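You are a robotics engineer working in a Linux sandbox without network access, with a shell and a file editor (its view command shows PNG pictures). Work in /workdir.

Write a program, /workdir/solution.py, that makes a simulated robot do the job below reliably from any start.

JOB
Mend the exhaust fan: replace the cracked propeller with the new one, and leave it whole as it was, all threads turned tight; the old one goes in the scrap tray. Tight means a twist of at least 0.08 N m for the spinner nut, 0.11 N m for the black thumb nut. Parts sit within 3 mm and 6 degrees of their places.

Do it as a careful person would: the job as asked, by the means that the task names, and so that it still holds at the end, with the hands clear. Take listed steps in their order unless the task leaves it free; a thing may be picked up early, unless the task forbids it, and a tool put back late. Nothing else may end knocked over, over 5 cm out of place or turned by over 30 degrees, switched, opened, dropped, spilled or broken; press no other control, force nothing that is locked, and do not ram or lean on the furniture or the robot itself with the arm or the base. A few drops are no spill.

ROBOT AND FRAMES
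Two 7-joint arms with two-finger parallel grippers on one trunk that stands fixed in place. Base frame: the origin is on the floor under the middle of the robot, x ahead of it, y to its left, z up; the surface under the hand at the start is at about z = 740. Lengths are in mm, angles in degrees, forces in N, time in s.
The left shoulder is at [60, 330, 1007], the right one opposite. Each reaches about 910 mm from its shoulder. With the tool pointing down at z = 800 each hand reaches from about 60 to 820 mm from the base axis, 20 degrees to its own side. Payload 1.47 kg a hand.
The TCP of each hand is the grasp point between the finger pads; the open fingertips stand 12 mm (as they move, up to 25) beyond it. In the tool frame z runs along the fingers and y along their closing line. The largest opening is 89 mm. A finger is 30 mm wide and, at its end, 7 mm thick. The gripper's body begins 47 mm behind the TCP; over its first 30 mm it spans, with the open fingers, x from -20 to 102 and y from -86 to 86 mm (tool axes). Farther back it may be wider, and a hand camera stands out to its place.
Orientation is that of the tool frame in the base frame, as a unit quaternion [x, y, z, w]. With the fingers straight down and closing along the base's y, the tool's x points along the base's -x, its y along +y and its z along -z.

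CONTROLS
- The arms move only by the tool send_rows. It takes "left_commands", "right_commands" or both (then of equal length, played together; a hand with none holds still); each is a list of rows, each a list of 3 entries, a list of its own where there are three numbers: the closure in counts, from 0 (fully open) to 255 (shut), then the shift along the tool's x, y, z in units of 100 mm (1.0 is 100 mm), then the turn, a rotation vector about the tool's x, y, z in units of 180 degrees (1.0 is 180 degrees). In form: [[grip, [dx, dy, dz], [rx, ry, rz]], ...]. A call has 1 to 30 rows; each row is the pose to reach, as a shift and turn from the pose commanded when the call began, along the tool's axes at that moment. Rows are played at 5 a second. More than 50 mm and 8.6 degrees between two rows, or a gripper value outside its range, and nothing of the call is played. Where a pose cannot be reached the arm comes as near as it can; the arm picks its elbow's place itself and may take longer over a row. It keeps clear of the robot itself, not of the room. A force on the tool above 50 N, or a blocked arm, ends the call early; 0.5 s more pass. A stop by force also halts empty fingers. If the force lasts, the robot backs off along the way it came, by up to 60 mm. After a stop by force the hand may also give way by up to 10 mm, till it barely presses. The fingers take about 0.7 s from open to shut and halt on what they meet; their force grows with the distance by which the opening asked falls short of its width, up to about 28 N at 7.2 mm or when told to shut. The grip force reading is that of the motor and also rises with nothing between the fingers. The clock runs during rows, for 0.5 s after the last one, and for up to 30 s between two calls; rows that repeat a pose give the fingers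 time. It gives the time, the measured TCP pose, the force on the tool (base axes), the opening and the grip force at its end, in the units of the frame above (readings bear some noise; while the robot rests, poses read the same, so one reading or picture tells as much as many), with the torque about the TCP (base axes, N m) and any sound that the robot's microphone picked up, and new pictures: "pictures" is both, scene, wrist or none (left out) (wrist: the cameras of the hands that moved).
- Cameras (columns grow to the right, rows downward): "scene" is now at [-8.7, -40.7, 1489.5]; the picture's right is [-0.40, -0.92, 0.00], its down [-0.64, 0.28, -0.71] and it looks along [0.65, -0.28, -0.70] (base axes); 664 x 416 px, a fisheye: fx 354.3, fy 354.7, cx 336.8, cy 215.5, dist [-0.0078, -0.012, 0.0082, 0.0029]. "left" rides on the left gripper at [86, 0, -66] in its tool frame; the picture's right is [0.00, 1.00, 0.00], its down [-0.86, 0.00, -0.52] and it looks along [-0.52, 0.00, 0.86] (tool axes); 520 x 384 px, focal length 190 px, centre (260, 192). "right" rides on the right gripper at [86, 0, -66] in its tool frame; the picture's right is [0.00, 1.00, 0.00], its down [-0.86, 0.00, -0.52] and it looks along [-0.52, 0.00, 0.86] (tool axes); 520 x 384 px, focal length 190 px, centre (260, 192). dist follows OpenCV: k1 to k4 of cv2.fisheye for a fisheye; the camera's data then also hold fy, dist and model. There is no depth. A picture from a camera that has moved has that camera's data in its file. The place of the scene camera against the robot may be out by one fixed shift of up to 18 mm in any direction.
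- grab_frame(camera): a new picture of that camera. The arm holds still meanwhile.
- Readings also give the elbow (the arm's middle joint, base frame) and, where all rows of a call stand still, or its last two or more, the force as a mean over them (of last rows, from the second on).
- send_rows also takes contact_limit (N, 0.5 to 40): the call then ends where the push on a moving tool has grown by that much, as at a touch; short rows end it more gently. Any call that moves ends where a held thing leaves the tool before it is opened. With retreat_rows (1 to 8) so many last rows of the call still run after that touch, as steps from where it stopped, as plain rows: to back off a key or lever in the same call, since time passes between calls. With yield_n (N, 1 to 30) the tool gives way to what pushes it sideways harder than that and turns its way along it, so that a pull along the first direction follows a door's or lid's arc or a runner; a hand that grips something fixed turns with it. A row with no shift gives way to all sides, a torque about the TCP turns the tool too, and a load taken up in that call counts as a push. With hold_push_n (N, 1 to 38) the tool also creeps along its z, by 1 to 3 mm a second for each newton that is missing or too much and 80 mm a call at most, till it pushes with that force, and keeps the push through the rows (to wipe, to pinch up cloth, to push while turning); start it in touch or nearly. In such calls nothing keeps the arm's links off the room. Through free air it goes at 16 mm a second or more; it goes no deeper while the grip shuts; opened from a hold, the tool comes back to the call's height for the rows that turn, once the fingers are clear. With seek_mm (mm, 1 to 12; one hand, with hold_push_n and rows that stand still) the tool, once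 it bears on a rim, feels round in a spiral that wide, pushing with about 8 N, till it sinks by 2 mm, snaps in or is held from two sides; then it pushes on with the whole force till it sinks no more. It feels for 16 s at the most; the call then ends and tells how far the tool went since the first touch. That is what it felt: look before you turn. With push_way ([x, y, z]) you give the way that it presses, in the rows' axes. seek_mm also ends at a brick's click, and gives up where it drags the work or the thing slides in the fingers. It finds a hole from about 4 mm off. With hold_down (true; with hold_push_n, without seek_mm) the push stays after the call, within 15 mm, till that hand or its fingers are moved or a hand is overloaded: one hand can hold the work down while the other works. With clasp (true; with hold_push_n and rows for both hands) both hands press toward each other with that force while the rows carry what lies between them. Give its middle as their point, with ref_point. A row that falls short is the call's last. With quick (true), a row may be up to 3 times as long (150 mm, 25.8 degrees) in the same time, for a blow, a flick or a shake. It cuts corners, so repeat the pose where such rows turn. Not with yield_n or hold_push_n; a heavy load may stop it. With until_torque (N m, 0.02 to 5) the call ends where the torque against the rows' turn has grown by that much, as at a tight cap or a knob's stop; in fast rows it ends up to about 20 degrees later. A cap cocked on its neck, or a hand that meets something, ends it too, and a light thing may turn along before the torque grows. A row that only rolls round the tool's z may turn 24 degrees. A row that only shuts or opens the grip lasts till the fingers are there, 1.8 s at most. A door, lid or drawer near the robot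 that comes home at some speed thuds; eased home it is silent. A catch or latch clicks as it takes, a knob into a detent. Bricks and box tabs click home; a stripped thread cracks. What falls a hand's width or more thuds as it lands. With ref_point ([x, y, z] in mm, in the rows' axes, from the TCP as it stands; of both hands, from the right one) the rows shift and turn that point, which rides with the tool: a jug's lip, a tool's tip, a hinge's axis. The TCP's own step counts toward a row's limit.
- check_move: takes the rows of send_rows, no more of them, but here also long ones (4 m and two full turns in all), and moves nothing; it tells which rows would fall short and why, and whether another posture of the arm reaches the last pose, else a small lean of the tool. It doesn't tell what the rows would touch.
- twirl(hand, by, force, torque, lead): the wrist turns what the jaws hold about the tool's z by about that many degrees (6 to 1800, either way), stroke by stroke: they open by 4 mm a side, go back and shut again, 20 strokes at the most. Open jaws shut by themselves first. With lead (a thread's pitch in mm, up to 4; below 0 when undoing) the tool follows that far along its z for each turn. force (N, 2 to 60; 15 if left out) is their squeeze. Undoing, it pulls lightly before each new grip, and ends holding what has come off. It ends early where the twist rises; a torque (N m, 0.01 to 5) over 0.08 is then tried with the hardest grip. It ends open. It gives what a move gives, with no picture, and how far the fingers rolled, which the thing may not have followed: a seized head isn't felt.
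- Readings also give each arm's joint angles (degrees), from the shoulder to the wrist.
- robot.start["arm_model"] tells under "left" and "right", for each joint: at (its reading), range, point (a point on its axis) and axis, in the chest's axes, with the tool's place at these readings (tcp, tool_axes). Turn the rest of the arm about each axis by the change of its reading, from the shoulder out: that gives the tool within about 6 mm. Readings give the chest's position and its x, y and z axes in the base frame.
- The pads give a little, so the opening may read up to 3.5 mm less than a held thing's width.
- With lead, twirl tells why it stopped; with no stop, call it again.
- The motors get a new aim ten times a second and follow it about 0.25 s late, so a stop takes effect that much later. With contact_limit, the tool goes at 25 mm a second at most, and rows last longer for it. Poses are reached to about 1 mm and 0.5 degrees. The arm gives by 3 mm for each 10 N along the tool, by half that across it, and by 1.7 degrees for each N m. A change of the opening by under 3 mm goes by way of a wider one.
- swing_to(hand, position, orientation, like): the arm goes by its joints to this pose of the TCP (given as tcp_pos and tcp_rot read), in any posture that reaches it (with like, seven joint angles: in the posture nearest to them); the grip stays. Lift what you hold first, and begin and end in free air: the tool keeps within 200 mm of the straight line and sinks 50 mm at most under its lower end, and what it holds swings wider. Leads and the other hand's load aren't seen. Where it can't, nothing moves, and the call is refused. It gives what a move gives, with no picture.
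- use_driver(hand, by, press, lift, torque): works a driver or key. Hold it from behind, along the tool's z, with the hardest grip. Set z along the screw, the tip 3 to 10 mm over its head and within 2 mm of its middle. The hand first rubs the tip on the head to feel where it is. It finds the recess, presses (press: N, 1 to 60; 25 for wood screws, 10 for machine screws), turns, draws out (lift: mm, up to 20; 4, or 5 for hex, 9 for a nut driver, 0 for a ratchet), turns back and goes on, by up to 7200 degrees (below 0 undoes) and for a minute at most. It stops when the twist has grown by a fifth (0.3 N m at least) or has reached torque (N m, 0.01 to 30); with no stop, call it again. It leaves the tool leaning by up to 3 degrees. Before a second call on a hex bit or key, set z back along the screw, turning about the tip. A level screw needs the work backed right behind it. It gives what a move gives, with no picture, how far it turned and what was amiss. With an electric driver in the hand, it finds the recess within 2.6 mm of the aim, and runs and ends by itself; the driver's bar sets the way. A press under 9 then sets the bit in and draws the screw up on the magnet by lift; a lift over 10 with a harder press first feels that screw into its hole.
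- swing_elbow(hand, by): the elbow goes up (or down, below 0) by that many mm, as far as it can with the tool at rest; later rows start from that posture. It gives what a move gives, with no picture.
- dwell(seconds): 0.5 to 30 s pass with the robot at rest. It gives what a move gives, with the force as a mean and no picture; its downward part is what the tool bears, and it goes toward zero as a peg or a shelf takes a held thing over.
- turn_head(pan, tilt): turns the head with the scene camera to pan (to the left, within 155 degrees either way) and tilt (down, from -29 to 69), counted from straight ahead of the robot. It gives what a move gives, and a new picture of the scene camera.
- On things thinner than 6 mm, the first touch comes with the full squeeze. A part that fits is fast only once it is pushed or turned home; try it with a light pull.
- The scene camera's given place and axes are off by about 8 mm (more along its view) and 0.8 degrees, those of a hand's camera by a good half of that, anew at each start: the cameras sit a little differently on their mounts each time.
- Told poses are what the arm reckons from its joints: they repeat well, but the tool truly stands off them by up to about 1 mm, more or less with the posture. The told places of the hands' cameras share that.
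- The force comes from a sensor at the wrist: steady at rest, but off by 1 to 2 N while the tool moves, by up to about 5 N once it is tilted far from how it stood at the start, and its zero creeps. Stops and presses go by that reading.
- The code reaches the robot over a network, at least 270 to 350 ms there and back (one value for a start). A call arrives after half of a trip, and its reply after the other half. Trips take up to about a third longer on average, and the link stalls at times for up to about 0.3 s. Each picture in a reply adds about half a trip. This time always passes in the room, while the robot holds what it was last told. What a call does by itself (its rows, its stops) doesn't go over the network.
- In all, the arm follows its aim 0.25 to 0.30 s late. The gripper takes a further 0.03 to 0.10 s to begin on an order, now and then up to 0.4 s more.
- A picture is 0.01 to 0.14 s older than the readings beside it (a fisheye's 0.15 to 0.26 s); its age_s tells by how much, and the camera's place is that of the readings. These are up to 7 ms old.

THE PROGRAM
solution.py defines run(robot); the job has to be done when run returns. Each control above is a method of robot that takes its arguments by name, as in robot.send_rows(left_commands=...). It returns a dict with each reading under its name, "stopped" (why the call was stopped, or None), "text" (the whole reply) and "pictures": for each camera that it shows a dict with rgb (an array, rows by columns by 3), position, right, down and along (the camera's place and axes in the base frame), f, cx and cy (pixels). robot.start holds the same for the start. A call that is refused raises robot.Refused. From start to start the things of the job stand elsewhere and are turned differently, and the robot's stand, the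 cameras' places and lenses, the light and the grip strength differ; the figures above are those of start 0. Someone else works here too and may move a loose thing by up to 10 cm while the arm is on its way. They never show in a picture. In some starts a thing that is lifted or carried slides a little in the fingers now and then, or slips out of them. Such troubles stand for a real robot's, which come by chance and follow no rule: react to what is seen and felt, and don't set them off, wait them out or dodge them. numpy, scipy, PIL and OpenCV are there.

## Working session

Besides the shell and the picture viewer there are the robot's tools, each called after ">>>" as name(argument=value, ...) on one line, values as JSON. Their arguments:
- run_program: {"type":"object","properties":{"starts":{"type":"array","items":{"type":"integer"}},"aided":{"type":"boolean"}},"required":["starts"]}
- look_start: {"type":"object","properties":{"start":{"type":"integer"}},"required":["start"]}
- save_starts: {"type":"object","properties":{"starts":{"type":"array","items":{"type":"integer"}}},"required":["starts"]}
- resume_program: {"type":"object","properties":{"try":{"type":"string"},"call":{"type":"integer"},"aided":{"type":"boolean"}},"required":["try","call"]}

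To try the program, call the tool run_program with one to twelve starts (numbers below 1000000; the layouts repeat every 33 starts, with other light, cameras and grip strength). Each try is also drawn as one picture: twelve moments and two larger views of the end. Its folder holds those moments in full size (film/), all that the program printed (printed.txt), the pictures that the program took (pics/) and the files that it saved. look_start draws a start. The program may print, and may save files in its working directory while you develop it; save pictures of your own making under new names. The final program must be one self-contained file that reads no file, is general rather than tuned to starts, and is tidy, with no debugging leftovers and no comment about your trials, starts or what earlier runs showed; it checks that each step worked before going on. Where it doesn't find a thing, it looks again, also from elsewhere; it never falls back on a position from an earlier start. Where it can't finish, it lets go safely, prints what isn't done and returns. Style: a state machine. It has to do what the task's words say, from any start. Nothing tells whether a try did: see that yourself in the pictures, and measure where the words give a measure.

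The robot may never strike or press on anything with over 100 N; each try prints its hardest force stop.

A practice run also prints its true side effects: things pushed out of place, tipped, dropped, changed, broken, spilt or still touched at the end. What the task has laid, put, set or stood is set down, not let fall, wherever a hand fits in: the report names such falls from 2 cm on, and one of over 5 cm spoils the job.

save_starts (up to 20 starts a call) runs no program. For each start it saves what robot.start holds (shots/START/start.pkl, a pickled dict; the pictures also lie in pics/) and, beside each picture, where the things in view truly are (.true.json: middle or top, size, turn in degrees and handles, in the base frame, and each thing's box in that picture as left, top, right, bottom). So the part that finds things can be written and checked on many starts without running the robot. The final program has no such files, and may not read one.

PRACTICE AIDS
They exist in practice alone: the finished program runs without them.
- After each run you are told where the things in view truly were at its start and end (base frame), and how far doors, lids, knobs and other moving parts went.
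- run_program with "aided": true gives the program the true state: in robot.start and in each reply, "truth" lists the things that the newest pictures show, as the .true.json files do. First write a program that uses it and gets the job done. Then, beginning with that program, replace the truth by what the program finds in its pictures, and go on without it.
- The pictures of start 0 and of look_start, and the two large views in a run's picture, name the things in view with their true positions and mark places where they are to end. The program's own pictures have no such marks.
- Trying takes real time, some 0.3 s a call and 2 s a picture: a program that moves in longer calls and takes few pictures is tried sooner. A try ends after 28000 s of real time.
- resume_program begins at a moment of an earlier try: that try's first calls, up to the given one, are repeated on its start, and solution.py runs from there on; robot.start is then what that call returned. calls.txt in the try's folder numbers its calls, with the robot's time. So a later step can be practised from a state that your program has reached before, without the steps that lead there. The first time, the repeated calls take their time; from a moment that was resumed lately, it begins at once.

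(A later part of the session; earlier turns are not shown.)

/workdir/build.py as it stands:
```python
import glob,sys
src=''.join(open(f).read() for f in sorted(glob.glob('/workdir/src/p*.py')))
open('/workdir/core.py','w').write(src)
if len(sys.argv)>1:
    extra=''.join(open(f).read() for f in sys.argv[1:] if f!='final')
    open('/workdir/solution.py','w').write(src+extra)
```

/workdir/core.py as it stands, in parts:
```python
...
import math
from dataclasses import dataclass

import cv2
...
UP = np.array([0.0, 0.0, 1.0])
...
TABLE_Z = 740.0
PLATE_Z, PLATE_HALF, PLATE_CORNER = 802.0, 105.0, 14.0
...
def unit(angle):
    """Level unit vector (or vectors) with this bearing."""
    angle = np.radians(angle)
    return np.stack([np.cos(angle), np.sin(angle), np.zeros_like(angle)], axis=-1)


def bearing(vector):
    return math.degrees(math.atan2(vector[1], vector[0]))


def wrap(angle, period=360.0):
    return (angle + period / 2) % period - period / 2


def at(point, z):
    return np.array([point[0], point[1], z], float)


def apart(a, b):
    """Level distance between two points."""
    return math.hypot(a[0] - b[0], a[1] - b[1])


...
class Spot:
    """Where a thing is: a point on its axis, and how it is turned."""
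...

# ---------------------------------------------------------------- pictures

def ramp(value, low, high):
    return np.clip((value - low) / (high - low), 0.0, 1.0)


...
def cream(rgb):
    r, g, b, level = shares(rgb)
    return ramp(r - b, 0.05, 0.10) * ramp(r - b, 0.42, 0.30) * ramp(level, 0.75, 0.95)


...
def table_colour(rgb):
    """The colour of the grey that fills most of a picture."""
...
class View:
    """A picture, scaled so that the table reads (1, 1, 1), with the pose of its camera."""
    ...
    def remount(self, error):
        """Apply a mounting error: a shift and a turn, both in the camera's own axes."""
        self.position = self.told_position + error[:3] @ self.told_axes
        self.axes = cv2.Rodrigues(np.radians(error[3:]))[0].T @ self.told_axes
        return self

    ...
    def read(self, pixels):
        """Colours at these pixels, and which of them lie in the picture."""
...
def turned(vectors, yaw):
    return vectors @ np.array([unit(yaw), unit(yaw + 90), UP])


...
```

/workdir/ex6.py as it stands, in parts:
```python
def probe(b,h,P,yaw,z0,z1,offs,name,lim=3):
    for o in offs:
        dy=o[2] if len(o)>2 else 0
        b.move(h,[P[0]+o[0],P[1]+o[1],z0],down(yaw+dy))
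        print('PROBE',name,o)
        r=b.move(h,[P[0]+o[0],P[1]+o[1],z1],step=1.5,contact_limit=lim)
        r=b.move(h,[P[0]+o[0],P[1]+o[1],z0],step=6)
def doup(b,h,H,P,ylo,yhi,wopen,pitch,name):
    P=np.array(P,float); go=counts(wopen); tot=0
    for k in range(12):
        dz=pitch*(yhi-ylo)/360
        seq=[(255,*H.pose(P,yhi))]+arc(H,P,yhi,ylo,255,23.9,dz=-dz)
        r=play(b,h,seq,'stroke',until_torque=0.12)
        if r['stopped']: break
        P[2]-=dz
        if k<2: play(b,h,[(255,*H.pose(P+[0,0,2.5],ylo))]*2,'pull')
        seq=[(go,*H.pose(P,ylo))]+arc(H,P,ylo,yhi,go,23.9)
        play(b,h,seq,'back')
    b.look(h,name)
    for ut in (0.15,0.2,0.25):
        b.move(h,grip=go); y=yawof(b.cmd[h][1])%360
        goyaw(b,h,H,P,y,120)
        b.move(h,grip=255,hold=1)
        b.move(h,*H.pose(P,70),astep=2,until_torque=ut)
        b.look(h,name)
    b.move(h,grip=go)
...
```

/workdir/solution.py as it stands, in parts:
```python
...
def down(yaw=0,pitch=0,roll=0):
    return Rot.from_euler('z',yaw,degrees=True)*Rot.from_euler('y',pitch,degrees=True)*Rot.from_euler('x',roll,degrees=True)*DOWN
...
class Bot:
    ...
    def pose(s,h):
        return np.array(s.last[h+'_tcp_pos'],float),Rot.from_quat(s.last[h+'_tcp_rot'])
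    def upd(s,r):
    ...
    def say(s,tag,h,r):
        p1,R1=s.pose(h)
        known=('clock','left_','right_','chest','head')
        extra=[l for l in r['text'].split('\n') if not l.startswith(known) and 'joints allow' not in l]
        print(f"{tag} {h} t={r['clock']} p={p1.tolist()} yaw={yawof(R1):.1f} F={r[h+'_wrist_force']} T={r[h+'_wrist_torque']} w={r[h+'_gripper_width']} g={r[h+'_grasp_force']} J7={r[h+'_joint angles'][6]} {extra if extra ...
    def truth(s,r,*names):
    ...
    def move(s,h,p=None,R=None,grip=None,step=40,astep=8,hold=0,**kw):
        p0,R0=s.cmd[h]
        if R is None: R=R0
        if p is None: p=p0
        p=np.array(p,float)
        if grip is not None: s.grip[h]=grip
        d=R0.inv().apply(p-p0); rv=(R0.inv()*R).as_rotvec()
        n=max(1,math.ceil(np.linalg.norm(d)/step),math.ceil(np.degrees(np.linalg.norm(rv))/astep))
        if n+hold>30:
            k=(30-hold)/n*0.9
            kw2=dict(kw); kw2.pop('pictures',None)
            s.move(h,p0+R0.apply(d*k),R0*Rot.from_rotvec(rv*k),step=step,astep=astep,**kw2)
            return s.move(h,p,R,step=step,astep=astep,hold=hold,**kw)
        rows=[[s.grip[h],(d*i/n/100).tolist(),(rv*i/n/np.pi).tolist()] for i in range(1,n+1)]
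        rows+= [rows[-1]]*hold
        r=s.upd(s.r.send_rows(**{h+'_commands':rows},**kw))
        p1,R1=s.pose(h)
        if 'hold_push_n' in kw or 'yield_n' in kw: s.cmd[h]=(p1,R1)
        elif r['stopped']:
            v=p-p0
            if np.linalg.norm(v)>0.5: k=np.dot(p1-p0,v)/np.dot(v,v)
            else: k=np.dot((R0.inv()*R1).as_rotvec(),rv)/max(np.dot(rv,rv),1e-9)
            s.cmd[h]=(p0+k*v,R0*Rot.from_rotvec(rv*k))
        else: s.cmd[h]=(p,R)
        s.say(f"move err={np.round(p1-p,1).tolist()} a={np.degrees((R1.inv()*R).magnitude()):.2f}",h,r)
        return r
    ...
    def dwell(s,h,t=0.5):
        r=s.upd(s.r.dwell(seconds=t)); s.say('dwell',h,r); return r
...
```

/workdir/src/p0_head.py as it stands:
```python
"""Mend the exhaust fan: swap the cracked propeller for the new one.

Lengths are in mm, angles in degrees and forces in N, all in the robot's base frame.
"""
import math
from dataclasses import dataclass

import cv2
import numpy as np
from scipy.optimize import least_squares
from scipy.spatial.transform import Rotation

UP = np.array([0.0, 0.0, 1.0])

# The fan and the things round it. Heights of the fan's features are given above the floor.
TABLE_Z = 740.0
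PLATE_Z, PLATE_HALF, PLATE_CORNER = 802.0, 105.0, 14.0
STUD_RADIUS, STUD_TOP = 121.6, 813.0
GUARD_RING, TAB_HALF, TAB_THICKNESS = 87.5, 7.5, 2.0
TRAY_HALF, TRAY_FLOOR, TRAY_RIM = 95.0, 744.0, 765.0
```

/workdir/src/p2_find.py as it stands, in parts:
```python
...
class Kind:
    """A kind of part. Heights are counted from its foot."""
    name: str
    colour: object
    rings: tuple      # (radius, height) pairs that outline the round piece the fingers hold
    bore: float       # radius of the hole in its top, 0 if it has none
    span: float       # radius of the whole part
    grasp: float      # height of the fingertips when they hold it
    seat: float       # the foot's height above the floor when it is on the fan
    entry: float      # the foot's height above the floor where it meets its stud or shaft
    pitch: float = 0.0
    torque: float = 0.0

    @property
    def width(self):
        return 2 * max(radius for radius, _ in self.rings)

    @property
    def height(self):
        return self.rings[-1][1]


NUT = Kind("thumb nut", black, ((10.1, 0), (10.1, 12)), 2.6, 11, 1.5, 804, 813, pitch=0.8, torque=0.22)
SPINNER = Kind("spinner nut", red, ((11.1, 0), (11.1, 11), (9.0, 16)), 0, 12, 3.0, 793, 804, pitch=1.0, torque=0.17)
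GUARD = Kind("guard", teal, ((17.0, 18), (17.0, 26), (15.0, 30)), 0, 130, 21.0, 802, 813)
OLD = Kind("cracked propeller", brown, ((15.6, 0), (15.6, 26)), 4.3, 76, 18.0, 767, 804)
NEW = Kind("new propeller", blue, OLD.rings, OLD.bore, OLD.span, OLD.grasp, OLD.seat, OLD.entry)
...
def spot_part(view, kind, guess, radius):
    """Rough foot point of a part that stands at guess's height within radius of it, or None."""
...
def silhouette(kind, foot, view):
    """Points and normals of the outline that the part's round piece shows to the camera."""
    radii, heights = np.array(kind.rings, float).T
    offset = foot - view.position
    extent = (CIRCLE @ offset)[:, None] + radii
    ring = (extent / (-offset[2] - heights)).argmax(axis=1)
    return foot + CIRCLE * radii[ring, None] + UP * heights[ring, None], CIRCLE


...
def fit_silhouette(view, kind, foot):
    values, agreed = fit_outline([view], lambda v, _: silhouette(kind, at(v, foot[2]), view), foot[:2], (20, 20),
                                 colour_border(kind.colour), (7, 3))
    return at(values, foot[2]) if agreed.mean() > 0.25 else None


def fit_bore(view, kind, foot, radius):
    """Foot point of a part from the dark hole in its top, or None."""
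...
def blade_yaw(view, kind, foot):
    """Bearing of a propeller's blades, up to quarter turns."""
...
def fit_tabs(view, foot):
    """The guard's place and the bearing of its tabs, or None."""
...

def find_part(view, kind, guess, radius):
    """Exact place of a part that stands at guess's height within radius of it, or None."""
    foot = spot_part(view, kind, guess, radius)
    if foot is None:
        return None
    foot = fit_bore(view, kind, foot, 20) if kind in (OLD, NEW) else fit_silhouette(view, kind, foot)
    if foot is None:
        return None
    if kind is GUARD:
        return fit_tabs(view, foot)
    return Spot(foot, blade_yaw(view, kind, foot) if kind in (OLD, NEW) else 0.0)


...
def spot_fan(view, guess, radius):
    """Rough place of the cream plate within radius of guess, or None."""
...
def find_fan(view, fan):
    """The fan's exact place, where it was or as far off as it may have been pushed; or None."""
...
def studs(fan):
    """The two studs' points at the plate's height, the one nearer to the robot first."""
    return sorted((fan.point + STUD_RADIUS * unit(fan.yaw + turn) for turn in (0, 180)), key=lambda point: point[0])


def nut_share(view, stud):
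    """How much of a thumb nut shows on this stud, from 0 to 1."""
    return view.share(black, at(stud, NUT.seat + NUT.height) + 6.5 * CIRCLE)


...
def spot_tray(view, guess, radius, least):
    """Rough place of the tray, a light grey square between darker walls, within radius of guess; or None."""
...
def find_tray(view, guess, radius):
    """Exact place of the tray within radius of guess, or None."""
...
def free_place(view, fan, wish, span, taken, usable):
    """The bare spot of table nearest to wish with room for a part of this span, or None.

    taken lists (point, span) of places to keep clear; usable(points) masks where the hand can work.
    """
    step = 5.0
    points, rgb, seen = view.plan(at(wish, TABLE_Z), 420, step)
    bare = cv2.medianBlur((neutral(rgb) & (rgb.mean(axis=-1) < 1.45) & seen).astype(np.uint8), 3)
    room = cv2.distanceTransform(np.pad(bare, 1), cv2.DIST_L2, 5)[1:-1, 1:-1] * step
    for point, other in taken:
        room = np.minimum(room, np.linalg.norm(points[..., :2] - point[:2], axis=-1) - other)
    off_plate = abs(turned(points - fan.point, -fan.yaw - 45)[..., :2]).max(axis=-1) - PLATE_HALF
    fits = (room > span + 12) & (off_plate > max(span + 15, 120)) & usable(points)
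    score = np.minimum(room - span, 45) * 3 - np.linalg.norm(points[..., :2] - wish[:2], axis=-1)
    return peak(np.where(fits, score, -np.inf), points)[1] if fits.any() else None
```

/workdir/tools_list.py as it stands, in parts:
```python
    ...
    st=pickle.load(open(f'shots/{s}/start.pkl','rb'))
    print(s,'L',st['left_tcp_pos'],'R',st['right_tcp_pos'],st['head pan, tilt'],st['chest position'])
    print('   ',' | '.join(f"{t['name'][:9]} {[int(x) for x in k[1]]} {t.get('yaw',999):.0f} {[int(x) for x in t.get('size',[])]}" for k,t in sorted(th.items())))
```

```bash
cd /workdir && python3 - <<'EOF'
p='src/p0_head.py'; s=open(p).read()
s=s.replace("from dataclasses import dataclass\n","from dataclasses import dataclass, replace\nfrom enum import Enum\n")
open(p,'w').write(s)
p='src/p1_view.py'; s=open(p).read()
s=s.replace("ramp(level, 0.75, 0.95)","ramp(level, 0.62, 0.82)")
open(p,'w').write(s)
EOF
cat > src/p3_arm.py <<'EOF'

# ---------------------------------------------------------------- the arms

SHUT, FULL_OPENING = 255, 88.8
FINGER_LENGTH, WRIST_LENGTH, SHOULDER_OFFSET, ARM_REACH = 25.0, 247.0, 76.0, 632.0
POINTING_DOWN = Rotation.from_quat([0, 1, 0, 0])


class Trouble(Exception):
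    """A step did not work out; it may be tried again."""


class Dropped(Trouble):
    """The part has left the fingers."""


@dataclass(frozen=True)
class Pose:
    """Where the fingertips are, the hand's yaw, and how far it leans to reach farther."""
    tip: np.ndarray
    yaw: float
    lean: float = 0.0

    @property
    def grip_point(self):
        return np.array([-self.lean / 4, 0.0, FINGER_LENGTH])

    def tool(self):
        rotation = Rotation.from_euler("ZY", [self.yaw, self.lean], degrees=True) * POINTING_DOWN
        return self.tip - rotation.apply(self.grip_point), rotation

    def raised(self, rise):
        return replace(self, tip=self.tip + rise * UP)

    def at_height(self, z):
        return replace(self, tip=at(self.tip, z))

    def toward(self, other, share):
        return Pose(self.tip + share * (other.tip - self.tip), self.yaw + share * (other.yaw - self.yaw),
                    self.lean + share * (other.lean - self.lean))


def finger_dip(lean):
    """How far a leaning finger's corner hangs below the grip point."""
    return (15 - lean / 4) * math.sin(math.radians(lean))


def grip_for(opening):
    return round(SHUT * (1 - opening / FULL_OPENING))


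@dataclass
class Hold:
    """A part in the fingers: the fingertips' height over its foot, and its yaw against the hand's."""
    part: object
    hang: float
    twist: float


class Arm:
    """One arm with its gripper and its camera."""

    def __init__(self, robot, name):
        self.robot, self.name = robot, name
        self.side = 1 if name == "left" else -1
        self.shoulder = np.array(robot.start["chest position"]) + [60.0, 330.0 * self.side, 0.0]
        self.grip, self.hold, self.parked, self.mount_error = 0, None, False, None
        self.take_readings(robot.start)
        self.aim = self.position, self.rotation
        self.pose = self.measured(Pose(self.position, self.facing(self.position)))
        picture = robot.start["pictures"][name]
        self.eye = self.rotation.inv().apply(np.array(picture["position"]) - self.position)
        self.eye_axes = self.rotation.inv().apply([picture[axis] for axis in ("right", "down", "along")])
        self.grey = table_colour(picture["rgb"])

    def take_readings(self, reply):
        self.reply = reply
        self.position = np.array(reply[self.name + "_tcp_pos"], float)
        self.rotation = Rotation.from_quat(reply[self.name + "_tcp_rot"])
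        self.lift_force = reply[self.name + "_wrist_force"][2]
        self.opening = reply[self.name + "_gripper_width"]

    def measured(self, near):
        """The pose that the readings give, with its angles counted near to those of near."""
        x, y, _ = self.rotation.as_matrix().T
        lean = math.degrees(math.asin(x[2]))
        pose = Pose(self.position, near.yaw + wrap(bearing(y) - 90 - near.yaw), near.lean if abs(lean - near.lean) < 2 else lean)
        return replace(pose, tip=self.position + self.rotation.apply(pose.grip_point))

    def facing(self, point):
        """The yaw with the camera on the far side, where the wrist is in the middle of its range."""
        return bearing(point - self.shoulder) + 180

    def nearest_yaw(self, point, yaw, period):
        return self.facing(point) + wrap(yaw - self.facing(point), period)

    def reaches(self, pose):
        position, rotation = pose.tool()
        wrist = position - rotation.apply(WRIST_LENGTH * UP) - self.shoulder
        return math.hypot(math.hypot(*wrist[:2]) - SHOULDER_OFFSET, wrist[2]) <= ARM_REACH

    def lean_for(self, tips, leans, turn=0.0):
        """The least of these leans with which the hand gets to all the points."""
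        return next((lean for lean in leans if all(self.reaches(Pose(tip, self.facing(tip) + turn, lean)) for tip in tips)), leans[-1])

    def viewpoint(self, point, distance, yaw=None, leans=(0.0, 12.0, 24.0), slant=14.0):
        """A pose from which the camera sees the point at this distance, clear of the fingers."""
        yaw = self.facing(point) if yaw is None else yaw
        sight = distance * np.array([-math.sin(math.radians(slant)), 0.0, math.cos(math.radians(slant))])
        for lean in leans if abs(yaw - self.facing(point)) < 60 else leans[:1]:
            pose = Pose(point, yaw, lean)
            pose = replace(pose, tip=point + pose.tool()[1].apply(pose.grip_point - self.eye - sight))
            if self.reaches(pose):
                return pose
        inward = unit(bearing(self.shoulder - pose.tip))
        steps = (replace(pose, tip=pose.tip + back * inward) for back in range(5, 300, 5))
        return next((nearer for nearer in steps if self.reaches(nearer)), pose)

    def play(self, steps, loaded=False, **options):
        """Play (grip, pose) steps as rows. Gives why the call stopped, or None.

        Unless the hand is loaded, the next move starts from the measured pose, which takes out what is off.
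        """
        while len(steps) > 30:
            stopped = self.play(steps[:24], loaded, **{key: options[key] for key in options if key != "pictures"})
            if stopped:
                return stopped
            steps = steps[24:]
        origin, back = self.aim[0], self.aim[1].inv()
        tools = [pose.tool() for _, pose in steps]
        rows = [[grip, (back.apply(position - origin) / 100).tolist(), ((back * rotation).as_rotvec() / math.pi).tolist()]
                for (grip, _), (position, rotation) in zip(steps, tools)]
        self.parked = False
        self.take_readings(self.robot.send_rows(**{self.name + "_commands": rows}, **options))
        stopped = self.reply["stopped"]
        self.grip, goal = steps[-1]
        short = np.linalg.norm(self.position - tools[-1][0]) > 8
        adrift = stopped or short or "hold_push_n" in options
        self.pose = self.measured(self.pose.toward(goal, 0.5)) if adrift else goal
        self.aim = tools[-1] if loaded and not adrift else (self.position, self.rotation)
        if self.hold and (self.opening < self.hold.part.kind.width - 6 or "left the" in (stopped or "")):
            raise Dropped(f"the {self.hold.part.kind.name} left the fingers")
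        if not options.keys() & {"contact_limit", "until_torque", "hold_push_n"} and adrift:
            raise Trouble(f"the {self.name} hand did not get there: {stopped or 'out of reach'}")
        return stopped

    def path(self, poses, step=30.0):
        """Steps through the poses, short enough for one row each."""
        steps, last = [], self.pose
        for pose in poses:
            turn = math.hypot(pose.yaw - last.yaw, pose.lean - last.lean)
            count = max(1, math.ceil(np.linalg.norm(pose.tip - last.tip) / step - 1e-6), math.ceil(turn / 8.0 - 1e-6))
            steps += [(self.grip, last.toward(pose, i / count)) for i in range(1, count + 1)]
            last = pose
        return steps

    def move(self, *poses, step=30.0):
        steps = self.path(poses, step)
        self.play(steps + steps[-1:])

    def look(self, *poses):
        """Move through the poses, come to rest and take a picture."""
        steps = self.path(poses or [self.pose], 35.0)
        self.play(steps + steps[-1:] * 2, pictures="wrist")
        view = View(self.reply["pictures"][self.name], self.position + self.rotation.apply(self.eye),
                    self.rotation.apply(self.eye_axes), self.grey)
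        return view if self.mount_error is None else view.remount(self.mount_error)

    def feel(self, z, creep=8.0, limit=3.0):
        """Go straight down or up to this height, creeping over the last stretch. True if something stops the hand."""
        start, goal = self.pose, self.pose.at_height(z)
        way = abs(z - start.tip[2])
        fast = max(way - creep, 0.0)
        marks = np.concatenate([np.linspace(0, fast, math.ceil(fast / 4.5) + 1)[1:],
                                np.linspace(fast, way, math.ceil((way - fast) / 1.3) + 1)[1:], [way]])
        return bool(self.play([(self.grip, start.toward(goal, mark / max(way, 1e-6))) for mark in marks], contact_limit=limit))

    def seek(self, push):
        """Press down and feel round for the hole. True if the part has gone in."""
        way = self.aim[1].inv().apply(-UP).tolist()
        return "sank" in (self.play([(self.grip, self.pose)] * 3, hold_push_n=push, seek_mm=4, push_way=way) or "")

    def set_grip(self, grip, loaded=False):
        self.play([(self.grip, self.pose), (grip, self.pose), (grip, self.pose)], loaded)

    def turning(self, goal, rate, grip):
        """Steps that set the grip and then turn the hand about the upright through its fingertips."""
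        start = self.pose
        count = max(1, math.ceil(abs(goal.yaw - start.yaw) / rate - 1e-6))
        first = [(self.grip, start)] + [(grip, start)] * (grip != self.grip)
        return first + [(grip, start.toward(goal, i / count)) for i in range(1, count + 1)]

    def turn_rate(self):
        return 8.4 if self.pose.lean else 23.9

    def turn_back(self, goal, grip):
        """Open the fingers and swing them round the part to goal."""
        options = {"quick": True} if self.pose.lean else {}
        steps = self.turning(goal, 22.5 if self.pose.lean else self.turn_rate(), grip)
        self.play(steps + steps[-1:], **options)

    def tugs(self, free_force, steps=()):
        """After the steps, pull up a little. True if what the fingers grip holds them down."""
        pose = steps[-1][1] if steps else self.pose
        self.play([*steps] + [(SHUT, pose.raised(2.5))] * 2, loaded=True)
        self.pose = pose
        return self.lift_force < free_force - 1.2

    def park(self):
        """Swing out of the way, into a posture with room at every joint."""
        if not self.parked:
            tip = np.array([380.0, 400.0 * self.side, 975.0])
            pose = Pose(tip, self.facing(tip))
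            position, rotation = pose.tool()
            self.take_readings(self.robot.swing_to(hand=self.name, position=position.tolist(), orientation=rotation.as_quat().tolist(),
                                                   like=[-10, -20, 0, 120, 0, 70, 0]))
            self.aim, self.pose, self.parked = (self.position, self.rotation), self.measured(pose), True

EOF
cat > src/p4_job.py <<'EOF'

# ---------------------------------------------------------------- the job

OVER_FAN, OVER_TABLE = 845.0, 785.0    # least heights of a carried part's foot
THREAD_TURN = 2300.0                   # about how far a nut turns between tight and free
WORK_AREA = np.array([550.0, 0.0, TABLE_Z])


class Place(Enum):
    FAN = "on the fan"
    TABLE = "on the table"
    TRAY = "in the tray"
    HAND = "in a hand"


class State(Enum):
    SURVEY = "find the fan, the new propeller and the scrap tray"
    NUTS_OFF = "undo the thumb nuts"
    GUARD_OFF = "lift the guard off"
    SPINNER_OFF = "undo the spinner nut"
    SCRAP = "put the cracked propeller in the scrap tray"
    PROPELLER_ON = "fit the new propeller"
    SPINNER_ON = "tighten the spinner nut"
    GUARD_ON = "put the guard back"
    NUTS_ON = "tighten the thumb nuts"
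    INSPECT = "check the mended fan"
    DONE = "done"


@dataclass
class Part:
    kind: Kind
    stud: int = None
    place: Place = Place.FAN
    spot: Spot = None
    tight: bool = False


class Job:
    """What is known about the table, and one method for each state."""

    def __init__(self, robot):
        self.robot = robot
        self.arms = self.left, self.right = Arm(robot, "left"), Arm(robot, "right")
        self.fan = self.tray = self.blades = None
        self.scene_shift = np.zeros(3)
        self.nuts = [Part(NUT, 0), Part(NUT, 1)]
        self.guard, self.spinner, self.old, self.new = Part(GUARD), Part(SPINNER), Part(OLD), Part(NEW, place=Place.TABLE)
        self.parts = [*self.nuts, self.guard, self.spinner, self.old, self.new]

    # ---- getting about

    def seat(self, part):
        """The part's foot point when it is on the fan."""
        return at(self.fan.point if part.stud is None else studs(self.fan)[part.stud], part.kind.seat)

    def nearest_arm(self, point):
        return min(self.arms, key=lambda arm: apart(arm.shoulder, point))

    def use(self, arm):
        """Clear the other arm away, and calibrate this one's camera on its first use."""
        (self.right if arm is self.left else self.left).park()
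        if arm.mount_error is None:
            self.calibrate(arm)
        return arm

    def route(self, arm, goal):
        """Poses that take the hand, and what it holds, to goal without touching the fan."""
        start = arm.pose
        span, hang = (arm.hold.part.kind.span, arm.hold.hang) if arm.hold else (35.0, 4.0)
        turn = math.hypot(goal.yaw - start.yaw, goal.lean - start.lean)
        way = apart(start.tip, goal.tip)
        if way < 5 and turn < 3:
            return [goal]
        count = max(math.ceil(way / 26), math.ceil(turn / 8))
        poses = [start.toward(goal, i / count) for i in range(count + 1)]
        floors = np.array([hang + (OVER_FAN if off_plate(self.fan, pose.tip) < span + 30 else OVER_TABLE) for pose in poses])
        index = np.arange(count + 1)
        floors = (floors - 20 * abs(index[:, None] - index)).max(axis=1)
        poses = [pose.at_height(max(pose.tip[2], floor)) for pose, floor in zip(poses, floors)]
        return poses + [goal] * bool(poses[-1].tip[2] > goal.tip[2])

    def look_from(self, arm, goal):
        return arm.look(*self.route(arm, goal))

    def scene(self, pan=-8, tilt=52):
        view = View(self.robot.turn_head(pan=pan, tilt=tilt)["pictures"]["scene"])
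        view.position = view.position + self.scene_shift
        return view

    # ---- finding things

    def calibrate(self, arm):
        views, seen = [], self.fan
        for turn, distance, leans in ((-100, 230, (0.0,)), (0, 215, (20.0,)), (100, 200, (0.0,))):
            yaw = arm.facing(self.fan.point) + turn * arm.side
            views.append(self.look_from(arm, arm.viewpoint(self.fan.point, distance, yaw, leans)))
            rough = spot_fan(views[-1], self.fan.point, 140)
            if rough is None:
                raise Trouble("the fan is not where it was seen")
            seen = Spot(rough.point, seen.yaw + wrap(rough.yaw - seen.yaw, 90))
            self.fan = seen
        result = calibrate(views, seen)
        if result is None:
            raise Trouble("the views of the fan do not agree")
        arm.mount_error, self.fan = result
        return views

    def hover(self, arm, pose_over_fan):
        """Go to the pose that pose_over_fan() gives and measure the fan from there; follow it if it has moved."""
        for _ in range(4):
            view = self.look_from(arm, pose_over_fan())
            found = find_fan(view, self.fan)
            if found is None:
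                self.search_fan(arm)
                continue
            moved, self.fan = apart(found.point, self.fan.point), found
            if moved < 10:
                return view
        raise Trouble("the fan cannot be measured")

    def search_fan(self, arm):
        found = find_fan(self.look_from(arm, arm.viewpoint(self.fan.point, 270)), self.fan)
        if found is None:
            arm.park()
            found = spot_fan(self.scene(), self.fan.point, 300)
        if found is None:
            raise Trouble("the fan is nowhere to be seen")
        self.fan = Spot(found.point, self.fan.yaw + wrap(found.yaw - self.fan.yaw, 90))

    def sightings(self, arm, last, spot_in):
        """Rough places to look at: where a thing was, then wherever spot_in(view, guess, radius) sees it."""
        if last is not None:
            yield last
            yield spot_in(self.look_from(arm, arm.viewpoint(last, 280, slant=18)), last, 150)
        arm.park()
        for pan, tilt in ((-8, 52), (-30, 55), (15, 62)):
            yield spot_in(self.scene(pan, tilt), WORK_AREA, 480)
        for ahead, sideways in ((-260, -180), (-260, 0), (-260, 180), (-60, -260), (100, -260)):
            point = at(self.fan.point + [ahead, sideways, 0], TABLE_Z)
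            yield spot_in(self.look_from(arm, arm.viewpoint(point, 280, slant=18)), point, 170)

    def locate(self, arm, part):
        """Measure a part on the table from straight above."""
        kind = part.kind
        for guess in self.sightings(arm, part.spot and part.spot.point, lambda view, near, radius: spot_part(view, kind, near, radius)):
            for _ in range(3):
                if guess is None:
                    break
                yaw = arm.nearest_yaw(guess, part.spot.yaw - 90, 180) if kind is GUARD else None
                view = self.look_from(arm, arm.viewpoint(guess, 150 + 0.7 * kind.span, yaw, slant=12))
                spot = find_part(view, kind, guess, 30) or find_part(view, kind, guess, 130)
                if spot and apart(spot.point, guess) < 25:
                    part.spot = spot
                    return
                guess = spot and spot.point
        raise Trouble(f"the {kind.name} is nowhere to be seen")

    def locate_tray(self, arm):
        def spot_in(view, near, radius):
            spot = spot_tray(view, near, radius, 0.3)
            return spot and spot.point

        for guess in self.sightings(arm, self.tray and self.tray.point, spot_in):
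            if guess is not None:
                self.tray = find_tray(self.look_from(arm, arm.viewpoint(guess, 250)), guess, 130)
                if self.tray:
                    return
        raise Trouble("the scrap tray is nowhere to be seen")

    def parking_place(self, arm, part):
        """A bare spot in front of the fan for the part, leaving room for the guard while that is still on."""
        view = self.scene()
        taken = [(other.spot.point, other.kind.span + 20) for other in self.parts
                 if other.place is Place.TABLE and other.spot and other is not part]

        def choose(hand, span):
            def usable(points):
                distance = np.linalg.norm(points[..., :2] - hand.shoulder[:2], axis=-1)
                return (distance > 260) & (distance < 620) & (points[..., 0] > 250)
            return free_place(view, self.fan, self.fan.point + [-260, 70 * hand.side, 0], span, taken, usable)

        if self.guard.place is Place.FAN:
            kept = choose(self.nearest_arm(self.fan.point), GUARD.span)
            taken += [(kept, GUARD.span + 20)] * (kept is not None)
        point = choose(arm, max(part.kind.span, 22))
        if point is None:
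            raise Trouble(f"there is no room on the table for the {part.kind.name}")
        return point

    # ---- handling parts

    def grasp(self, arm, part, pose, foot):
        """Straddle the part that stands on foot, coming down from above in this pose, and shut the fingers."""
        kind = part.kind
        goal = at(foot, foot[2] + kind.grasp + finger_dip(pose.lean))
        above = Pose(at(foot, arm.pose.tip[2]), pose.yaw, pose.lean)
        arm.play([(grip_for(kind.width + 11), step) for _, step in arm.path([above, above])])
        if arm.feel(goal[2], creep=4) and arm.pose.tip[2] > goal[2] + 3:
            raise Trouble(f"the fingers met something over the {kind.name}")
        arm.set_grip(SHUT, loaded=True)
        if abs(arm.opening - kind.width) > 3:
            raise Trouble(f"the fingers missed the {kind.name}")

    def take(self, arm, part, foot_z, yaw=0.0):
        """Count the part in the fingers as held."""
        arm.hold = Hold(part, arm.pose.tip[2] - foot_z, yaw - arm.pose.yaw)
        part.place = Place.HAND

    def let_go(self, arm, place):
        """Open the fingers and raise them clear of the part."""
        part, hang = arm.hold.part, arm.hold.hang
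        part.place, part.spot = place, Spot(arm.pose.tip - hang * UP, arm.pose.yaw + arm.hold.twist)
        arm.hold = None
        arm.set_grip(grip_for(part.kind.width + 11))
        return arm.look(arm.pose.raised(10), arm.pose.raised(45))

    def pick(self, arm, part, lean, yaw_for):
        """Pick the part up from the table, with the yaw that yaw_for(spot) gives."""
        kind = part.kind
        self.locate(arm, part)
        for _ in range(3):
            spot = part.spot
            pose = Pose(spot.point + (kind.height + 22) * UP, yaw_for(spot), lean)
            arm.grip = grip_for(kind.width + 11)
            again = confirm_part(self.look_from(arm, pose), kind, spot.point)
            if again is not None and apart(again, spot.point) < 3:
                self.grasp(arm, part, pose, spot.point)
                self.take(arm, part, TABLE_Z, spot.yaw)
                arm.move(arm.pose.raised(6), arm.pose.raised(25))
                return
            self.locate(arm, part)
        raise Trouble(f"the {kind.name} does not stay put")

    def set_down(self, arm, point, place):
        """Carry the held part to point, lower it till it stands and let go."""
        part = arm.hold.part
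        yaw = arm.pose.yaw if part.kind is GUARD else arm.facing(point)
        arm.move(*self.route(arm, Pose(point + (arm.hold.hang + 30) * UP, yaw, arm.pose.lean)))
        level = point[2] + arm.hold.hang
        if not arm.feel(level - 6, creep=12) or arm.pose.tip[2] > level + 9:
            raise Trouble(f"the {part.kind.name} did not come to stand")
        arm.hold.hang = arm.pose.tip[2] - point[2]
        view = self.let_go(arm, place)
        standing = confirm_part(view, part.kind, part.spot.point)
        if standing is not None:
            part.spot.point = standing
        return standing is not None

    def park_part(self, arm):
        self.set_down(arm, self.parking_place(arm, arm.hold.part), Place.TABLE)

    def lift_off(self, arm):
        """Draw the held part off its stud or shaft. False if it is still fast."""
        kind = arm.hold.part.kind
        return not arm.feel(kind.entry + arm.hold.hang + 8, creep=0, limit=4)

    def offer(self, arm, lean, yaw_for):
        """Bring the held part down over its stud or shaft, feeling for it if need be."""
        part, hang = arm.hold.part, arm.hold.hang
        kind = part.kind

        def over():
            return Pose(at(self.seat(part), kind.entry + hang + 12), yaw_for(), lean)

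        for _ in range(3):
            view = self.hover(arm, over)
            self.check_hold(arm, view)
            arm.move(over().raised(-6))
            depth = kind.entry - kind.seat if not kind.pitch else 7.0
            sunk = lambda: kind.entry + hang - arm.pose.tip[2]
            for _ in range(3):
                arm.feel(kind.entry + hang - depth - 4, creep=depth + 10)
                if sunk() > (depth - 2 if not kind.pitch else 2.5):
                    return
                if not arm.seek(5):
                    break
                if kind.pitch:
                    return
            arm.move(arm.pose.at_height(over().tip[2]), step=10)
        raise Trouble(f"the {kind.name} does not go on")

    def check_hold(self, arm, view):
        pass

    # ---- threads

    @staticmethod
    def stance(arm, seat):
        """The lean, and half the stroke, with which the arm can turn a nut on this seat."""
        for lean, swing in ((0.0, 119.0), (20.0, 54.0), (32.0, 45.0)):
            if arm.reaches(Pose(at(seat, OVER_FAN + 5), arm.facing(seat) + swing, lean)):
                break
        return lean, swing

    def unscrew(self, arm, part):
        """Undo a nut stroke by stroke and lift it off."""
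        kind = part.kind
        lean, swing = self.stance(arm, self.seat(part))
        arm.grip = open_grip = grip_for(kind.width + 11)
        self.hover(arm, lambda: Pose(at(self.seat(part), OVER_FAN + 8), arm.facing(self.seat(part)), lean))
        foot = self.seat(part)
        first, last = arm.facing(foot) - swing, arm.facing(foot) + swing
        arm.turn_back(replace(arm.pose, yaw=first), open_grip)
        free_force = arm.lift_force
        self.grasp(arm, part, arm.pose, foot)
        part.tight, seated = False, arm.pose
        for stroke in range(1, math.ceil((THREAD_TURN + 900) / (2 * swing)) + 1):
            rise = kind.pitch * min(stroke * 2 * swing, THREAD_TURN) / 360
            goal = replace(seated.raised(rise), yaw=last)
            fast = arm.tugs(free_force, arm.turning(goal, arm.turn_rate(), SHUT))
            if abs(arm.opening - kind.width) > 3:
                raise Trouble(f"the fingers lost the {kind.name}")
            if not fast:
                self.take(arm, part, kind.seat + rise)
                if self.lift_off(arm):
                    return
                arm.hold, part.place = None, Place.FAN
                arm.move(goal, step=5)
            arm.turn_back(replace(goal, yaw=first), open_grip)
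            free_force = arm.lift_force
        raise Trouble(f"the {kind.name} does not come off")

    def start_thread(self, arm, swing, free_force):
        """Turn the offered nut back, then on with a light push, till it holds against a pull."""
        kind, sunk = arm.hold.part.kind, arm.pose
        first, last = arm.facing(sunk.tip) + swing, arm.facing(sunk.tip) - swing
        for press in (0.7, 1.5, 2.5):
            arm.play(arm.turning(replace(sunk.raised(0.3), yaw=first), arm.turn_rate(), SHUT), loaded=True)
            arm.pose = arm.pose.raised(-0.3 - press)
            goal = replace(arm.pose.raised(-kind.pitch * swing / 180), yaw=last)
            if arm.tugs(free_force, arm.turning(goal, min(arm.turn_rate(), 15.0), SHUT)):
                arm.pose = goal.raised(press)
                return
        raise Trouble(f"the {kind.name} does not take the thread")

    def run_down(self, arm, part, swing, turned_by):
        """Screw a started nut down and tighten it, till the twist comes twice running with hardly any turn."""
        kind, open_grip = part.kind, grip_for(part.kind.width + 11)
        first = arm.facing(arm.pose.tip) + swing
        lowest = kind.seat + kind.grasp + finger_dip(arm.pose.lean)
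        pose, torque, snug, firm = arm.pose, kind.torque, False, 0
        while turned_by < THREAD_TURN + 1500:
            pose = replace(pose, yaw=first)
            arm.turn_back(pose, open_grip)
            if snug:
                arm.set_grip(SHUT, loaded=True)
                by, rate, limit = 50.0, 2.0, torque
            else:
                by, rate, limit = 2 * swing, arm.turn_rate() if turned_by < THREAD_TURN - 900 else min(arm.turn_rate(), 10.0), 0.11
            goal = Pose(at(pose.tip, max(lowest, pose.tip[2] - kind.pitch * by / 360)), first - by, pose.lean)
            stopped = arm.play(arm.turning(goal, rate, SHUT), loaded=True, until_torque=limit)
            if abs(arm.opening - kind.width) > 3:
                raise Trouble(f"the fingers lost the {kind.name}")
            advance = first - arm.pose.yaw
            turned_by += advance
            pose = pose.toward(goal, np.clip(advance / by, 0, 1))
            if snug and not stopped:
                torque = max(0.85 * torque, 0.7 * kind.torque)
            firm = firm + 1 if snug and stopped and (firm == 0 or advance < 8) else int(bool(snug and stopped))
            snug = bool(stopped)
            if firm == 2:
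                break
        arm.set_grip(open_grip)
        arm.move(arm.pose.raised(10), arm.pose.at_height(OVER_FAN + 8))
        if firm < 2:
            raise Trouble(f"the {kind.name} does not get tight")
        part.tight = True

    def take_off_nut(self, part):
        if part.place is Place.FAN:
            arm = self.use(self.nearest_arm(self.seat(part)))
            self.unscrew(arm, part)
            self.park_part(arm)

    def put_on_nut(self, part):
        if part.tight:
            return
        arm = self.use(self.nearest_arm(self.seat(part)))
        lean, swing = self.stance(arm, self.seat(part))
        self.pick(arm, part, lean, lambda spot: arm.facing(spot.point))
        free_force = arm.lift_force
        self.offer(arm, lean, lambda: arm.facing(self.seat(part)))
        self.start_thread(arm, swing, free_force)
        arm.hold, part.place = None, Place.FAN
        self.run_down(arm, part, swing, 2 * swing)

    # ---- the states

    def survey(self):
        for arm in self.arms:
            arm.park()
        for pan, tilt in ((-8, 52), (-30, 45), (15, 45)):
            view = self.scene(pan, tilt)
            self.fan = rough = spot_fan(view, WORK_AREA, 420)
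            if rough:
                break
        else:
            raise Trouble("the fan is nowhere to be seen")
        views = self.calibrate(self.left)
        self.scene_shift += self.fan.point - rough.point
        view.position = view.position + self.fan.point - rough.point
        along, across = (sum(nut_share(v, stud) for v in views for stud in studs(Spot(self.fan.point, self.fan.yaw + turn)))
                         for turn in (0, 90))
        if max(along, across) < 1.5:
            raise Trouble("no thumb nuts show on the fan")
        self.fan.yaw += 90 * (across > along)
        self.tray = spot_tray(view, WORK_AREA, 480, 0.3)
        propeller = spot_part(view, NEW, WORK_AREA, 480)
        self.new.spot = None if propeller is None else Spot(propeller)
        return State.NUTS_OFF

    def nuts_off(self):
        for nut in reversed(self.nuts):
            self.take_off_nut(nut)
        return State.GUARD_OFF

    def guard_yaw(self, arm, spot):
        return arm.nearest_yaw(spot.point, spot.yaw - 90, 180)

    def guard_off(self):
        if self.guard.place is Place.FAN:
            arm = self.use(self.nearest_arm(self.fan.point))
            lean = arm.lean_for([at(self.fan.point, OVER_FAN + 25)], (0.0, 12.0, 20.0), 45)
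            arm.grip = grip_for(GUARD.width + 11)
            self.hover(arm, lambda: Pose(at(self.fan.point, OVER_FAN + 20), self.guard_yaw(arm, self.fan), lean))
            self.grasp(arm, self.guard, arm.pose, self.seat(self.guard))
            self.take(arm, self.guard, GUARD.seat, self.fan.yaw)
            if not self.lift_off(arm):
                raise Trouble("the guard is still fast")
            self.park_part(arm)
        return State.SPINNER_OFF

    def spinner_off(self):
        if self.blades is None:
            arm = self.use(self.nearest_arm(self.fan.point))
            view = self.hover(arm, lambda: arm.viewpoint(self.fan.point, 200, slant=8))
            self.blades = blade_yaw(view, OLD, self.seat(self.old)) - self.fan.yaw
        self.take_off_nut(self.spinner)
        return State.SCRAP

    def scrap(self):
        if self.old.place is not Place.TRAY:
            arm = self.use(self.right)
            self.locate_tray(arm)
            lean = arm.lean_for([at(self.fan.point, OVER_FAN + 25), at(self.tray.point, OVER_FAN + 25)], (0.0, 12.0, 20.0))
            if self.old.place is Place.FAN:
                arm.grip = grip_for(OLD.width + 11)
                self.hover(arm, lambda: Pose(at(self.fan.point, OVER_FAN + 5), arm.facing(self.fan.point), lean))
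                self.grasp(arm, self.old, arm.pose, self.seat(self.old))
                self.take(arm, self.old, OLD.seat)
                if not self.lift_off(arm):
                    raise Trouble("the cracked propeller is still fast")
            else:
                self.pick(arm, self.old, lean, lambda spot: arm.facing(spot.point))
            view = self.look_from(arm, Pose(at(self.tray.point, OVER_TABLE + 20 + arm.hold.hang), arm.facing(self.tray.point), lean))
            self.tray = find_tray(view, self.tray.point, 130) or self.tray
            self.set_down(arm, self.tray.point, Place.TRAY)
        return State.PROPELLER_ON

    def propeller_on(self):
        if self.new.place is not Place.FAN:
            arm = self.use(self.right)
            lean = arm.lean_for([at(self.fan.point, OVER_FAN + 25)], (0.0, 12.0, 20.0))
            twist = self.fan.yaw + self.blades - arm.facing(self.fan.point)
            self.pick(arm, self.new, lean, lambda spot: arm.nearest_yaw(spot.point, spot.yaw - twist, 90))
            self.offer(arm, lean, lambda: arm.nearest_yaw(self.fan.point, self.fan.yaw + self.blades - arm.hold.twist, 90))
            self.let_go(arm, Place.FAN)
        return State.SPINNER_ON

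    def spinner_on(self):
        self.put_on_nut(self.spinner)
        return State.GUARD_ON

    def guard_on(self):
        if self.guard.place is not Place.FAN:
            arm = self.use(self.nearest_arm(self.fan.point))
            lean = arm.lean_for([at(self.fan.point, OVER_FAN + 25)], (0.0, 12.0, 20.0), 45)
            self.pick(arm, self.guard, lean, lambda spot: self.guard_yaw(arm, spot))
            self.offer(arm, lean, lambda: arm.nearest_yaw(self.fan.point, self.fan.yaw - arm.hold.twist, 180))
            self.let_go(arm, Place.FAN)
        return State.NUTS_ON

    def nuts_on(self):
        for nut in self.nuts:
            self.put_on_nut(nut)
        return State.INSPECT

    def inspect(self):
        arm = self.use(self.nearest_arm(self.fan.point))
        self.hover(arm, lambda: arm.viewpoint(self.fan.point, 230, self.guard_yaw(arm, self.fan)))
        arm.park()
        return State.DONE


def run(robot):
    job = Job(robot)
    actions = {State.SURVEY: job.survey, State.NUTS_OFF: job.nuts_off, State.GUARD_OFF: job.guard_off,
               State.SPINNER_OFF: job.spinner_off, State.SCRAP: job.scrap, State.PROPELLER_ON: job.propeller_on,
               State.SPINNER_ON: job.spinner_on, State.GUARD_ON: job.guard_on, State.NUTS_ON: job.nuts_on,
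               State.INSPECT: job.inspect}
    state = State.SURVEY
    while state is not State.DONE:
        try:
            state = actions[state]()
        except (Trouble, robot.Refused) as trouble:
            print(f"Could not {state.value}: {trouble}")
            on_trouble(job, robot)
            return
    print("The fan is mended.")
EOF
python3 - <<'EOF'
p='/workdir/src/p2_find.py'; s=open(p).read()
s=s.replace('''def find_part(view, kind, guess, radius):''','''def confirm_part(view, kind, foot):
    """Exact foot point of a part that is expected within a few mm of foot, or None."""
    return fit_bore(view, kind, foot, 8) if kind in (OLD, NEW) else fit_silhouette(view, kind, foot)


def find_part(view, kind, guess, radius):''')
s=s.replace('''def nut_share(''','''def off_plate(fan, points):
    """How far the points lie outside the plate, seen from above."""
    return abs(turned(points - fan.point, -fan.yaw - 45)[..., :2]).max(axis=-1) - PLATE_HALF


def nut_share(''')
s=s.replace('''    off_plate = abs(turned(points - fan.point, -fan.yaw - 45)[..., :2]).max(axis=-1) - PLATE_HALF
    fits = (room > span + 12) & (off_plate > max''','''    fits = (room > span + 12) & (off_plate(fan, points) > max''')
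open(p,'w').write(s)
EOF
cat > devlog.py <<'EOF'


# ===== development logging (not part of the final program)
import pickle, sys, traceback, time as _time
_LOG = open('log.txt', 'w')
_N = {'calls': 0, 'clock': 0.0}
def L(*a):
    print(f"{_N['calls']:4d} {_N['clock']:6.1f}", *a, file=_LOG); _LOG.flush()
def _r(x, n=1):
    if isinstance(x, Spot): return f"({_r(x.point, n)} {x.yaw:.2f})"
    if isinstance(x, Pose): return f"<{_r(x.tip, n)} {x.yaw:.1f} {x.lean:.0f}>"
    if isinstance(x, np.ndarray): return '[' + ' '.join(f'{v:.{n}f}' for v in x.ravel()) + ']'
    if isinstance(x, (Kind,)): return x.name
    if isinstance(x, Part): return x.kind.name + ('' if x.stud is None else str(x.stud))
    if isinstance(x, Arm): return x.name
    if isinstance(x, float): return f'{x:.2f}'
    if isinstance(x, (tuple, list)): return '(' + ','.join(_r(v, n) for v in x[:4]) + ')'
    if isinstance(x, View): return 'view'
    if callable(x): return 'f'
    return str(x)
_SHORT = {'black thumb nut': 'nut', 'small wire guard': 'guard', 'spinner nut': 'spin', 'cracked propeller': 'old', 'new propeller': 'new', 'exhaust fan': 'fan', 'scrap': 'tray'}
class _Robot:
    def __init__(s, r): s._r = r; s.start = r.start; s.Refused = r.Refused
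    def __getattr__(s, name):
        f = getattr(s._r, name)
        def g(**kw):
            _N['calls'] += 1
            try: r = f(**kw)
            except s.Refused as e:
                L('REFUSED', name, e); raise
            _N['clock'] = r.get('clock', _N['clock'])
            if r.get('pictures') and r.get('truth'):
                L('    truth', '; '.join(f"{_SHORT.get(t['name'], t['name'])} {' '.join('%g' % v for v in t.get('centre', t.get('top')))} y{t.get('yaw'):g}" + (f" TILT{t['tilt']}" if t.get('tilt') else '') for t in r['truth']))
            if name != 'send_rows': L(name, [l for l in r['text'].split('\n') if not l.startswith(('clock', 'left_', 'right_', 'chest', 'head'))][:2] if name != 'turn_head' else '')
            return r
        return g
_play = Arm.play
def _logged_play(s, steps, loaded=False, **o):
    if len(steps) > 30: return _play(s, steps, loaded, **o)
    who = sys._getframe(1).f_code.co_name
    try: return _play(s, steps, loaded, **o)
    finally:
        r, h = s.reply, s.name
        extra = [l for l in r['text'].split('\n') if not l.startswith(('clock', 'left_', 'right_', 'chest', 'head', 'pict')) and 'joints allow' not in l]
        m = s.measured(steps[-1][1])
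        L(f"  {who} {h[0]} n{len(steps)} {_r(m)} e{_r(m.tip - steps[-1][1].tip)} F{_r(np.array(r[h + '_wrist_force']))} Tz{r[h + '_wrist_torque'][2]} w{s.opening} J1/7={r[h + '_joint angles'][0]:.0f}/{r[h + '_joint angles'][6]:.0f}", str(extra).replace('; the commanded pose is now the measured one', '') if extra else '')
Arm.play = _logged_play
_VIEWS = {}
_look = Arm.look
def _logged_look(s, *p):
    v = _look(s, *p)
    _VIEWS[_N['calls']] = dict(arm=s.name, position=v.position, axes=v.axes, told=(v.told_position, v.told_axes), grey=v.grey, pose=(s.pose.tip, s.pose.yaw, s.pose.lean), tcp=(s.position, s.rotation.as_quat()), truth=s.reply.get('truth'), hold=s.hold and (s.hold.part.kind.name, s.hold.hang, s.hold.twist))
    pickle.dump(_VIEWS, open('views.pkl', 'wb'))
    return v
Arm.look = _logged_look
def _wrap_fn(name):
    f = globals()[name]
    def g(*a, **k):
        r = f(*a, **k); L(f"    {name}({', '.join(_r(x) for x in a[1:])}) -> {_r(r, 2)}"); return r
    globals()[name] = g
for _n in ('find_fan', 'find_part', 'confirm_part', 'calibrate', 'find_tray', 'spot_tray', 'spot_part', 'free_place', 'blade_yaw', 'fit_tabs'): _wrap_fn(_n)
def _wrap_m(name):
    f = getattr(Job, name)
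    def g(s, *a, **k):
        L(f"{name.upper()} {' '.join(_r(x) for x in a)}")
        try: return f(s, *a, **k)
        except Exception as e:
            if not getattr(e, 'seen', False):
                e.seen = True; L('TROUBLE', name, repr(e))
                if not isinstance(e, Trouble): L(traceback.format_exc())
            raise
    setattr(Job, name, g)
for _n in list(Job.__dict__):
    if _n in ('survey', 'nuts_off', 'guard_off', 'spinner_off', 'scrap', 'propeller_on', 'spinner_on', 'guard_on', 'nuts_on', 'inspect', 'unscrew', 'pick', 'set_down', 'offer', 'start_thread', 'run_down', 'grasp', 'locate', 'recover'): _wrap_m(_n)
_run = run
def run(robot):
    _run(_Robot(robot)); print('calls', _N['calls'], 'clock', _N['clock'])
EOF
cat > dev1.py <<'EOF'
def on_trouble(job, robot):
    for arm in job.arms:
        if not arm.parked:
            try:
                arm.hold = None
                robot.dwell(seconds=1)
                robot.grab_frame(camera=arm.name); robot.grab_frame(camera='scene')
            except Exception as e: L('on_trouble', e)
def _check_hold(s, arm, view):
    k = arm.hold.part.kind; foot = arm.measured(arm.pose).tip - arm.hold.hang * UP
    rel = lambda p: None if p is None else _r(turned(p - foot, 180 - arm.pose.yaw)[:2], 2)
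    L('    HELD', k.name, 'hang %.1f' % arm.hold.hang, 'foot', _r(foot), 'sil', rel(fit_silhouette(view, k, foot)) if k is not NEW else '', 'bore', rel(fit_bore(view, k, foot, 8)) if k.bore else '', 'want yaw %.2f' % (arm.pose.yaw + arm.hold.twist))
    if k is GUARD: fit_tabs(view, foot)
Job.check_hold = _check_hold
EOF
python3 build.py devlog.py dev1.py && python3 -c "
import ast;ast.parse(open('solution.py').read())" && python3 -m pyflakes core.py 2>&1 | head
```

```text
python3.13: No module named pyflakes
```

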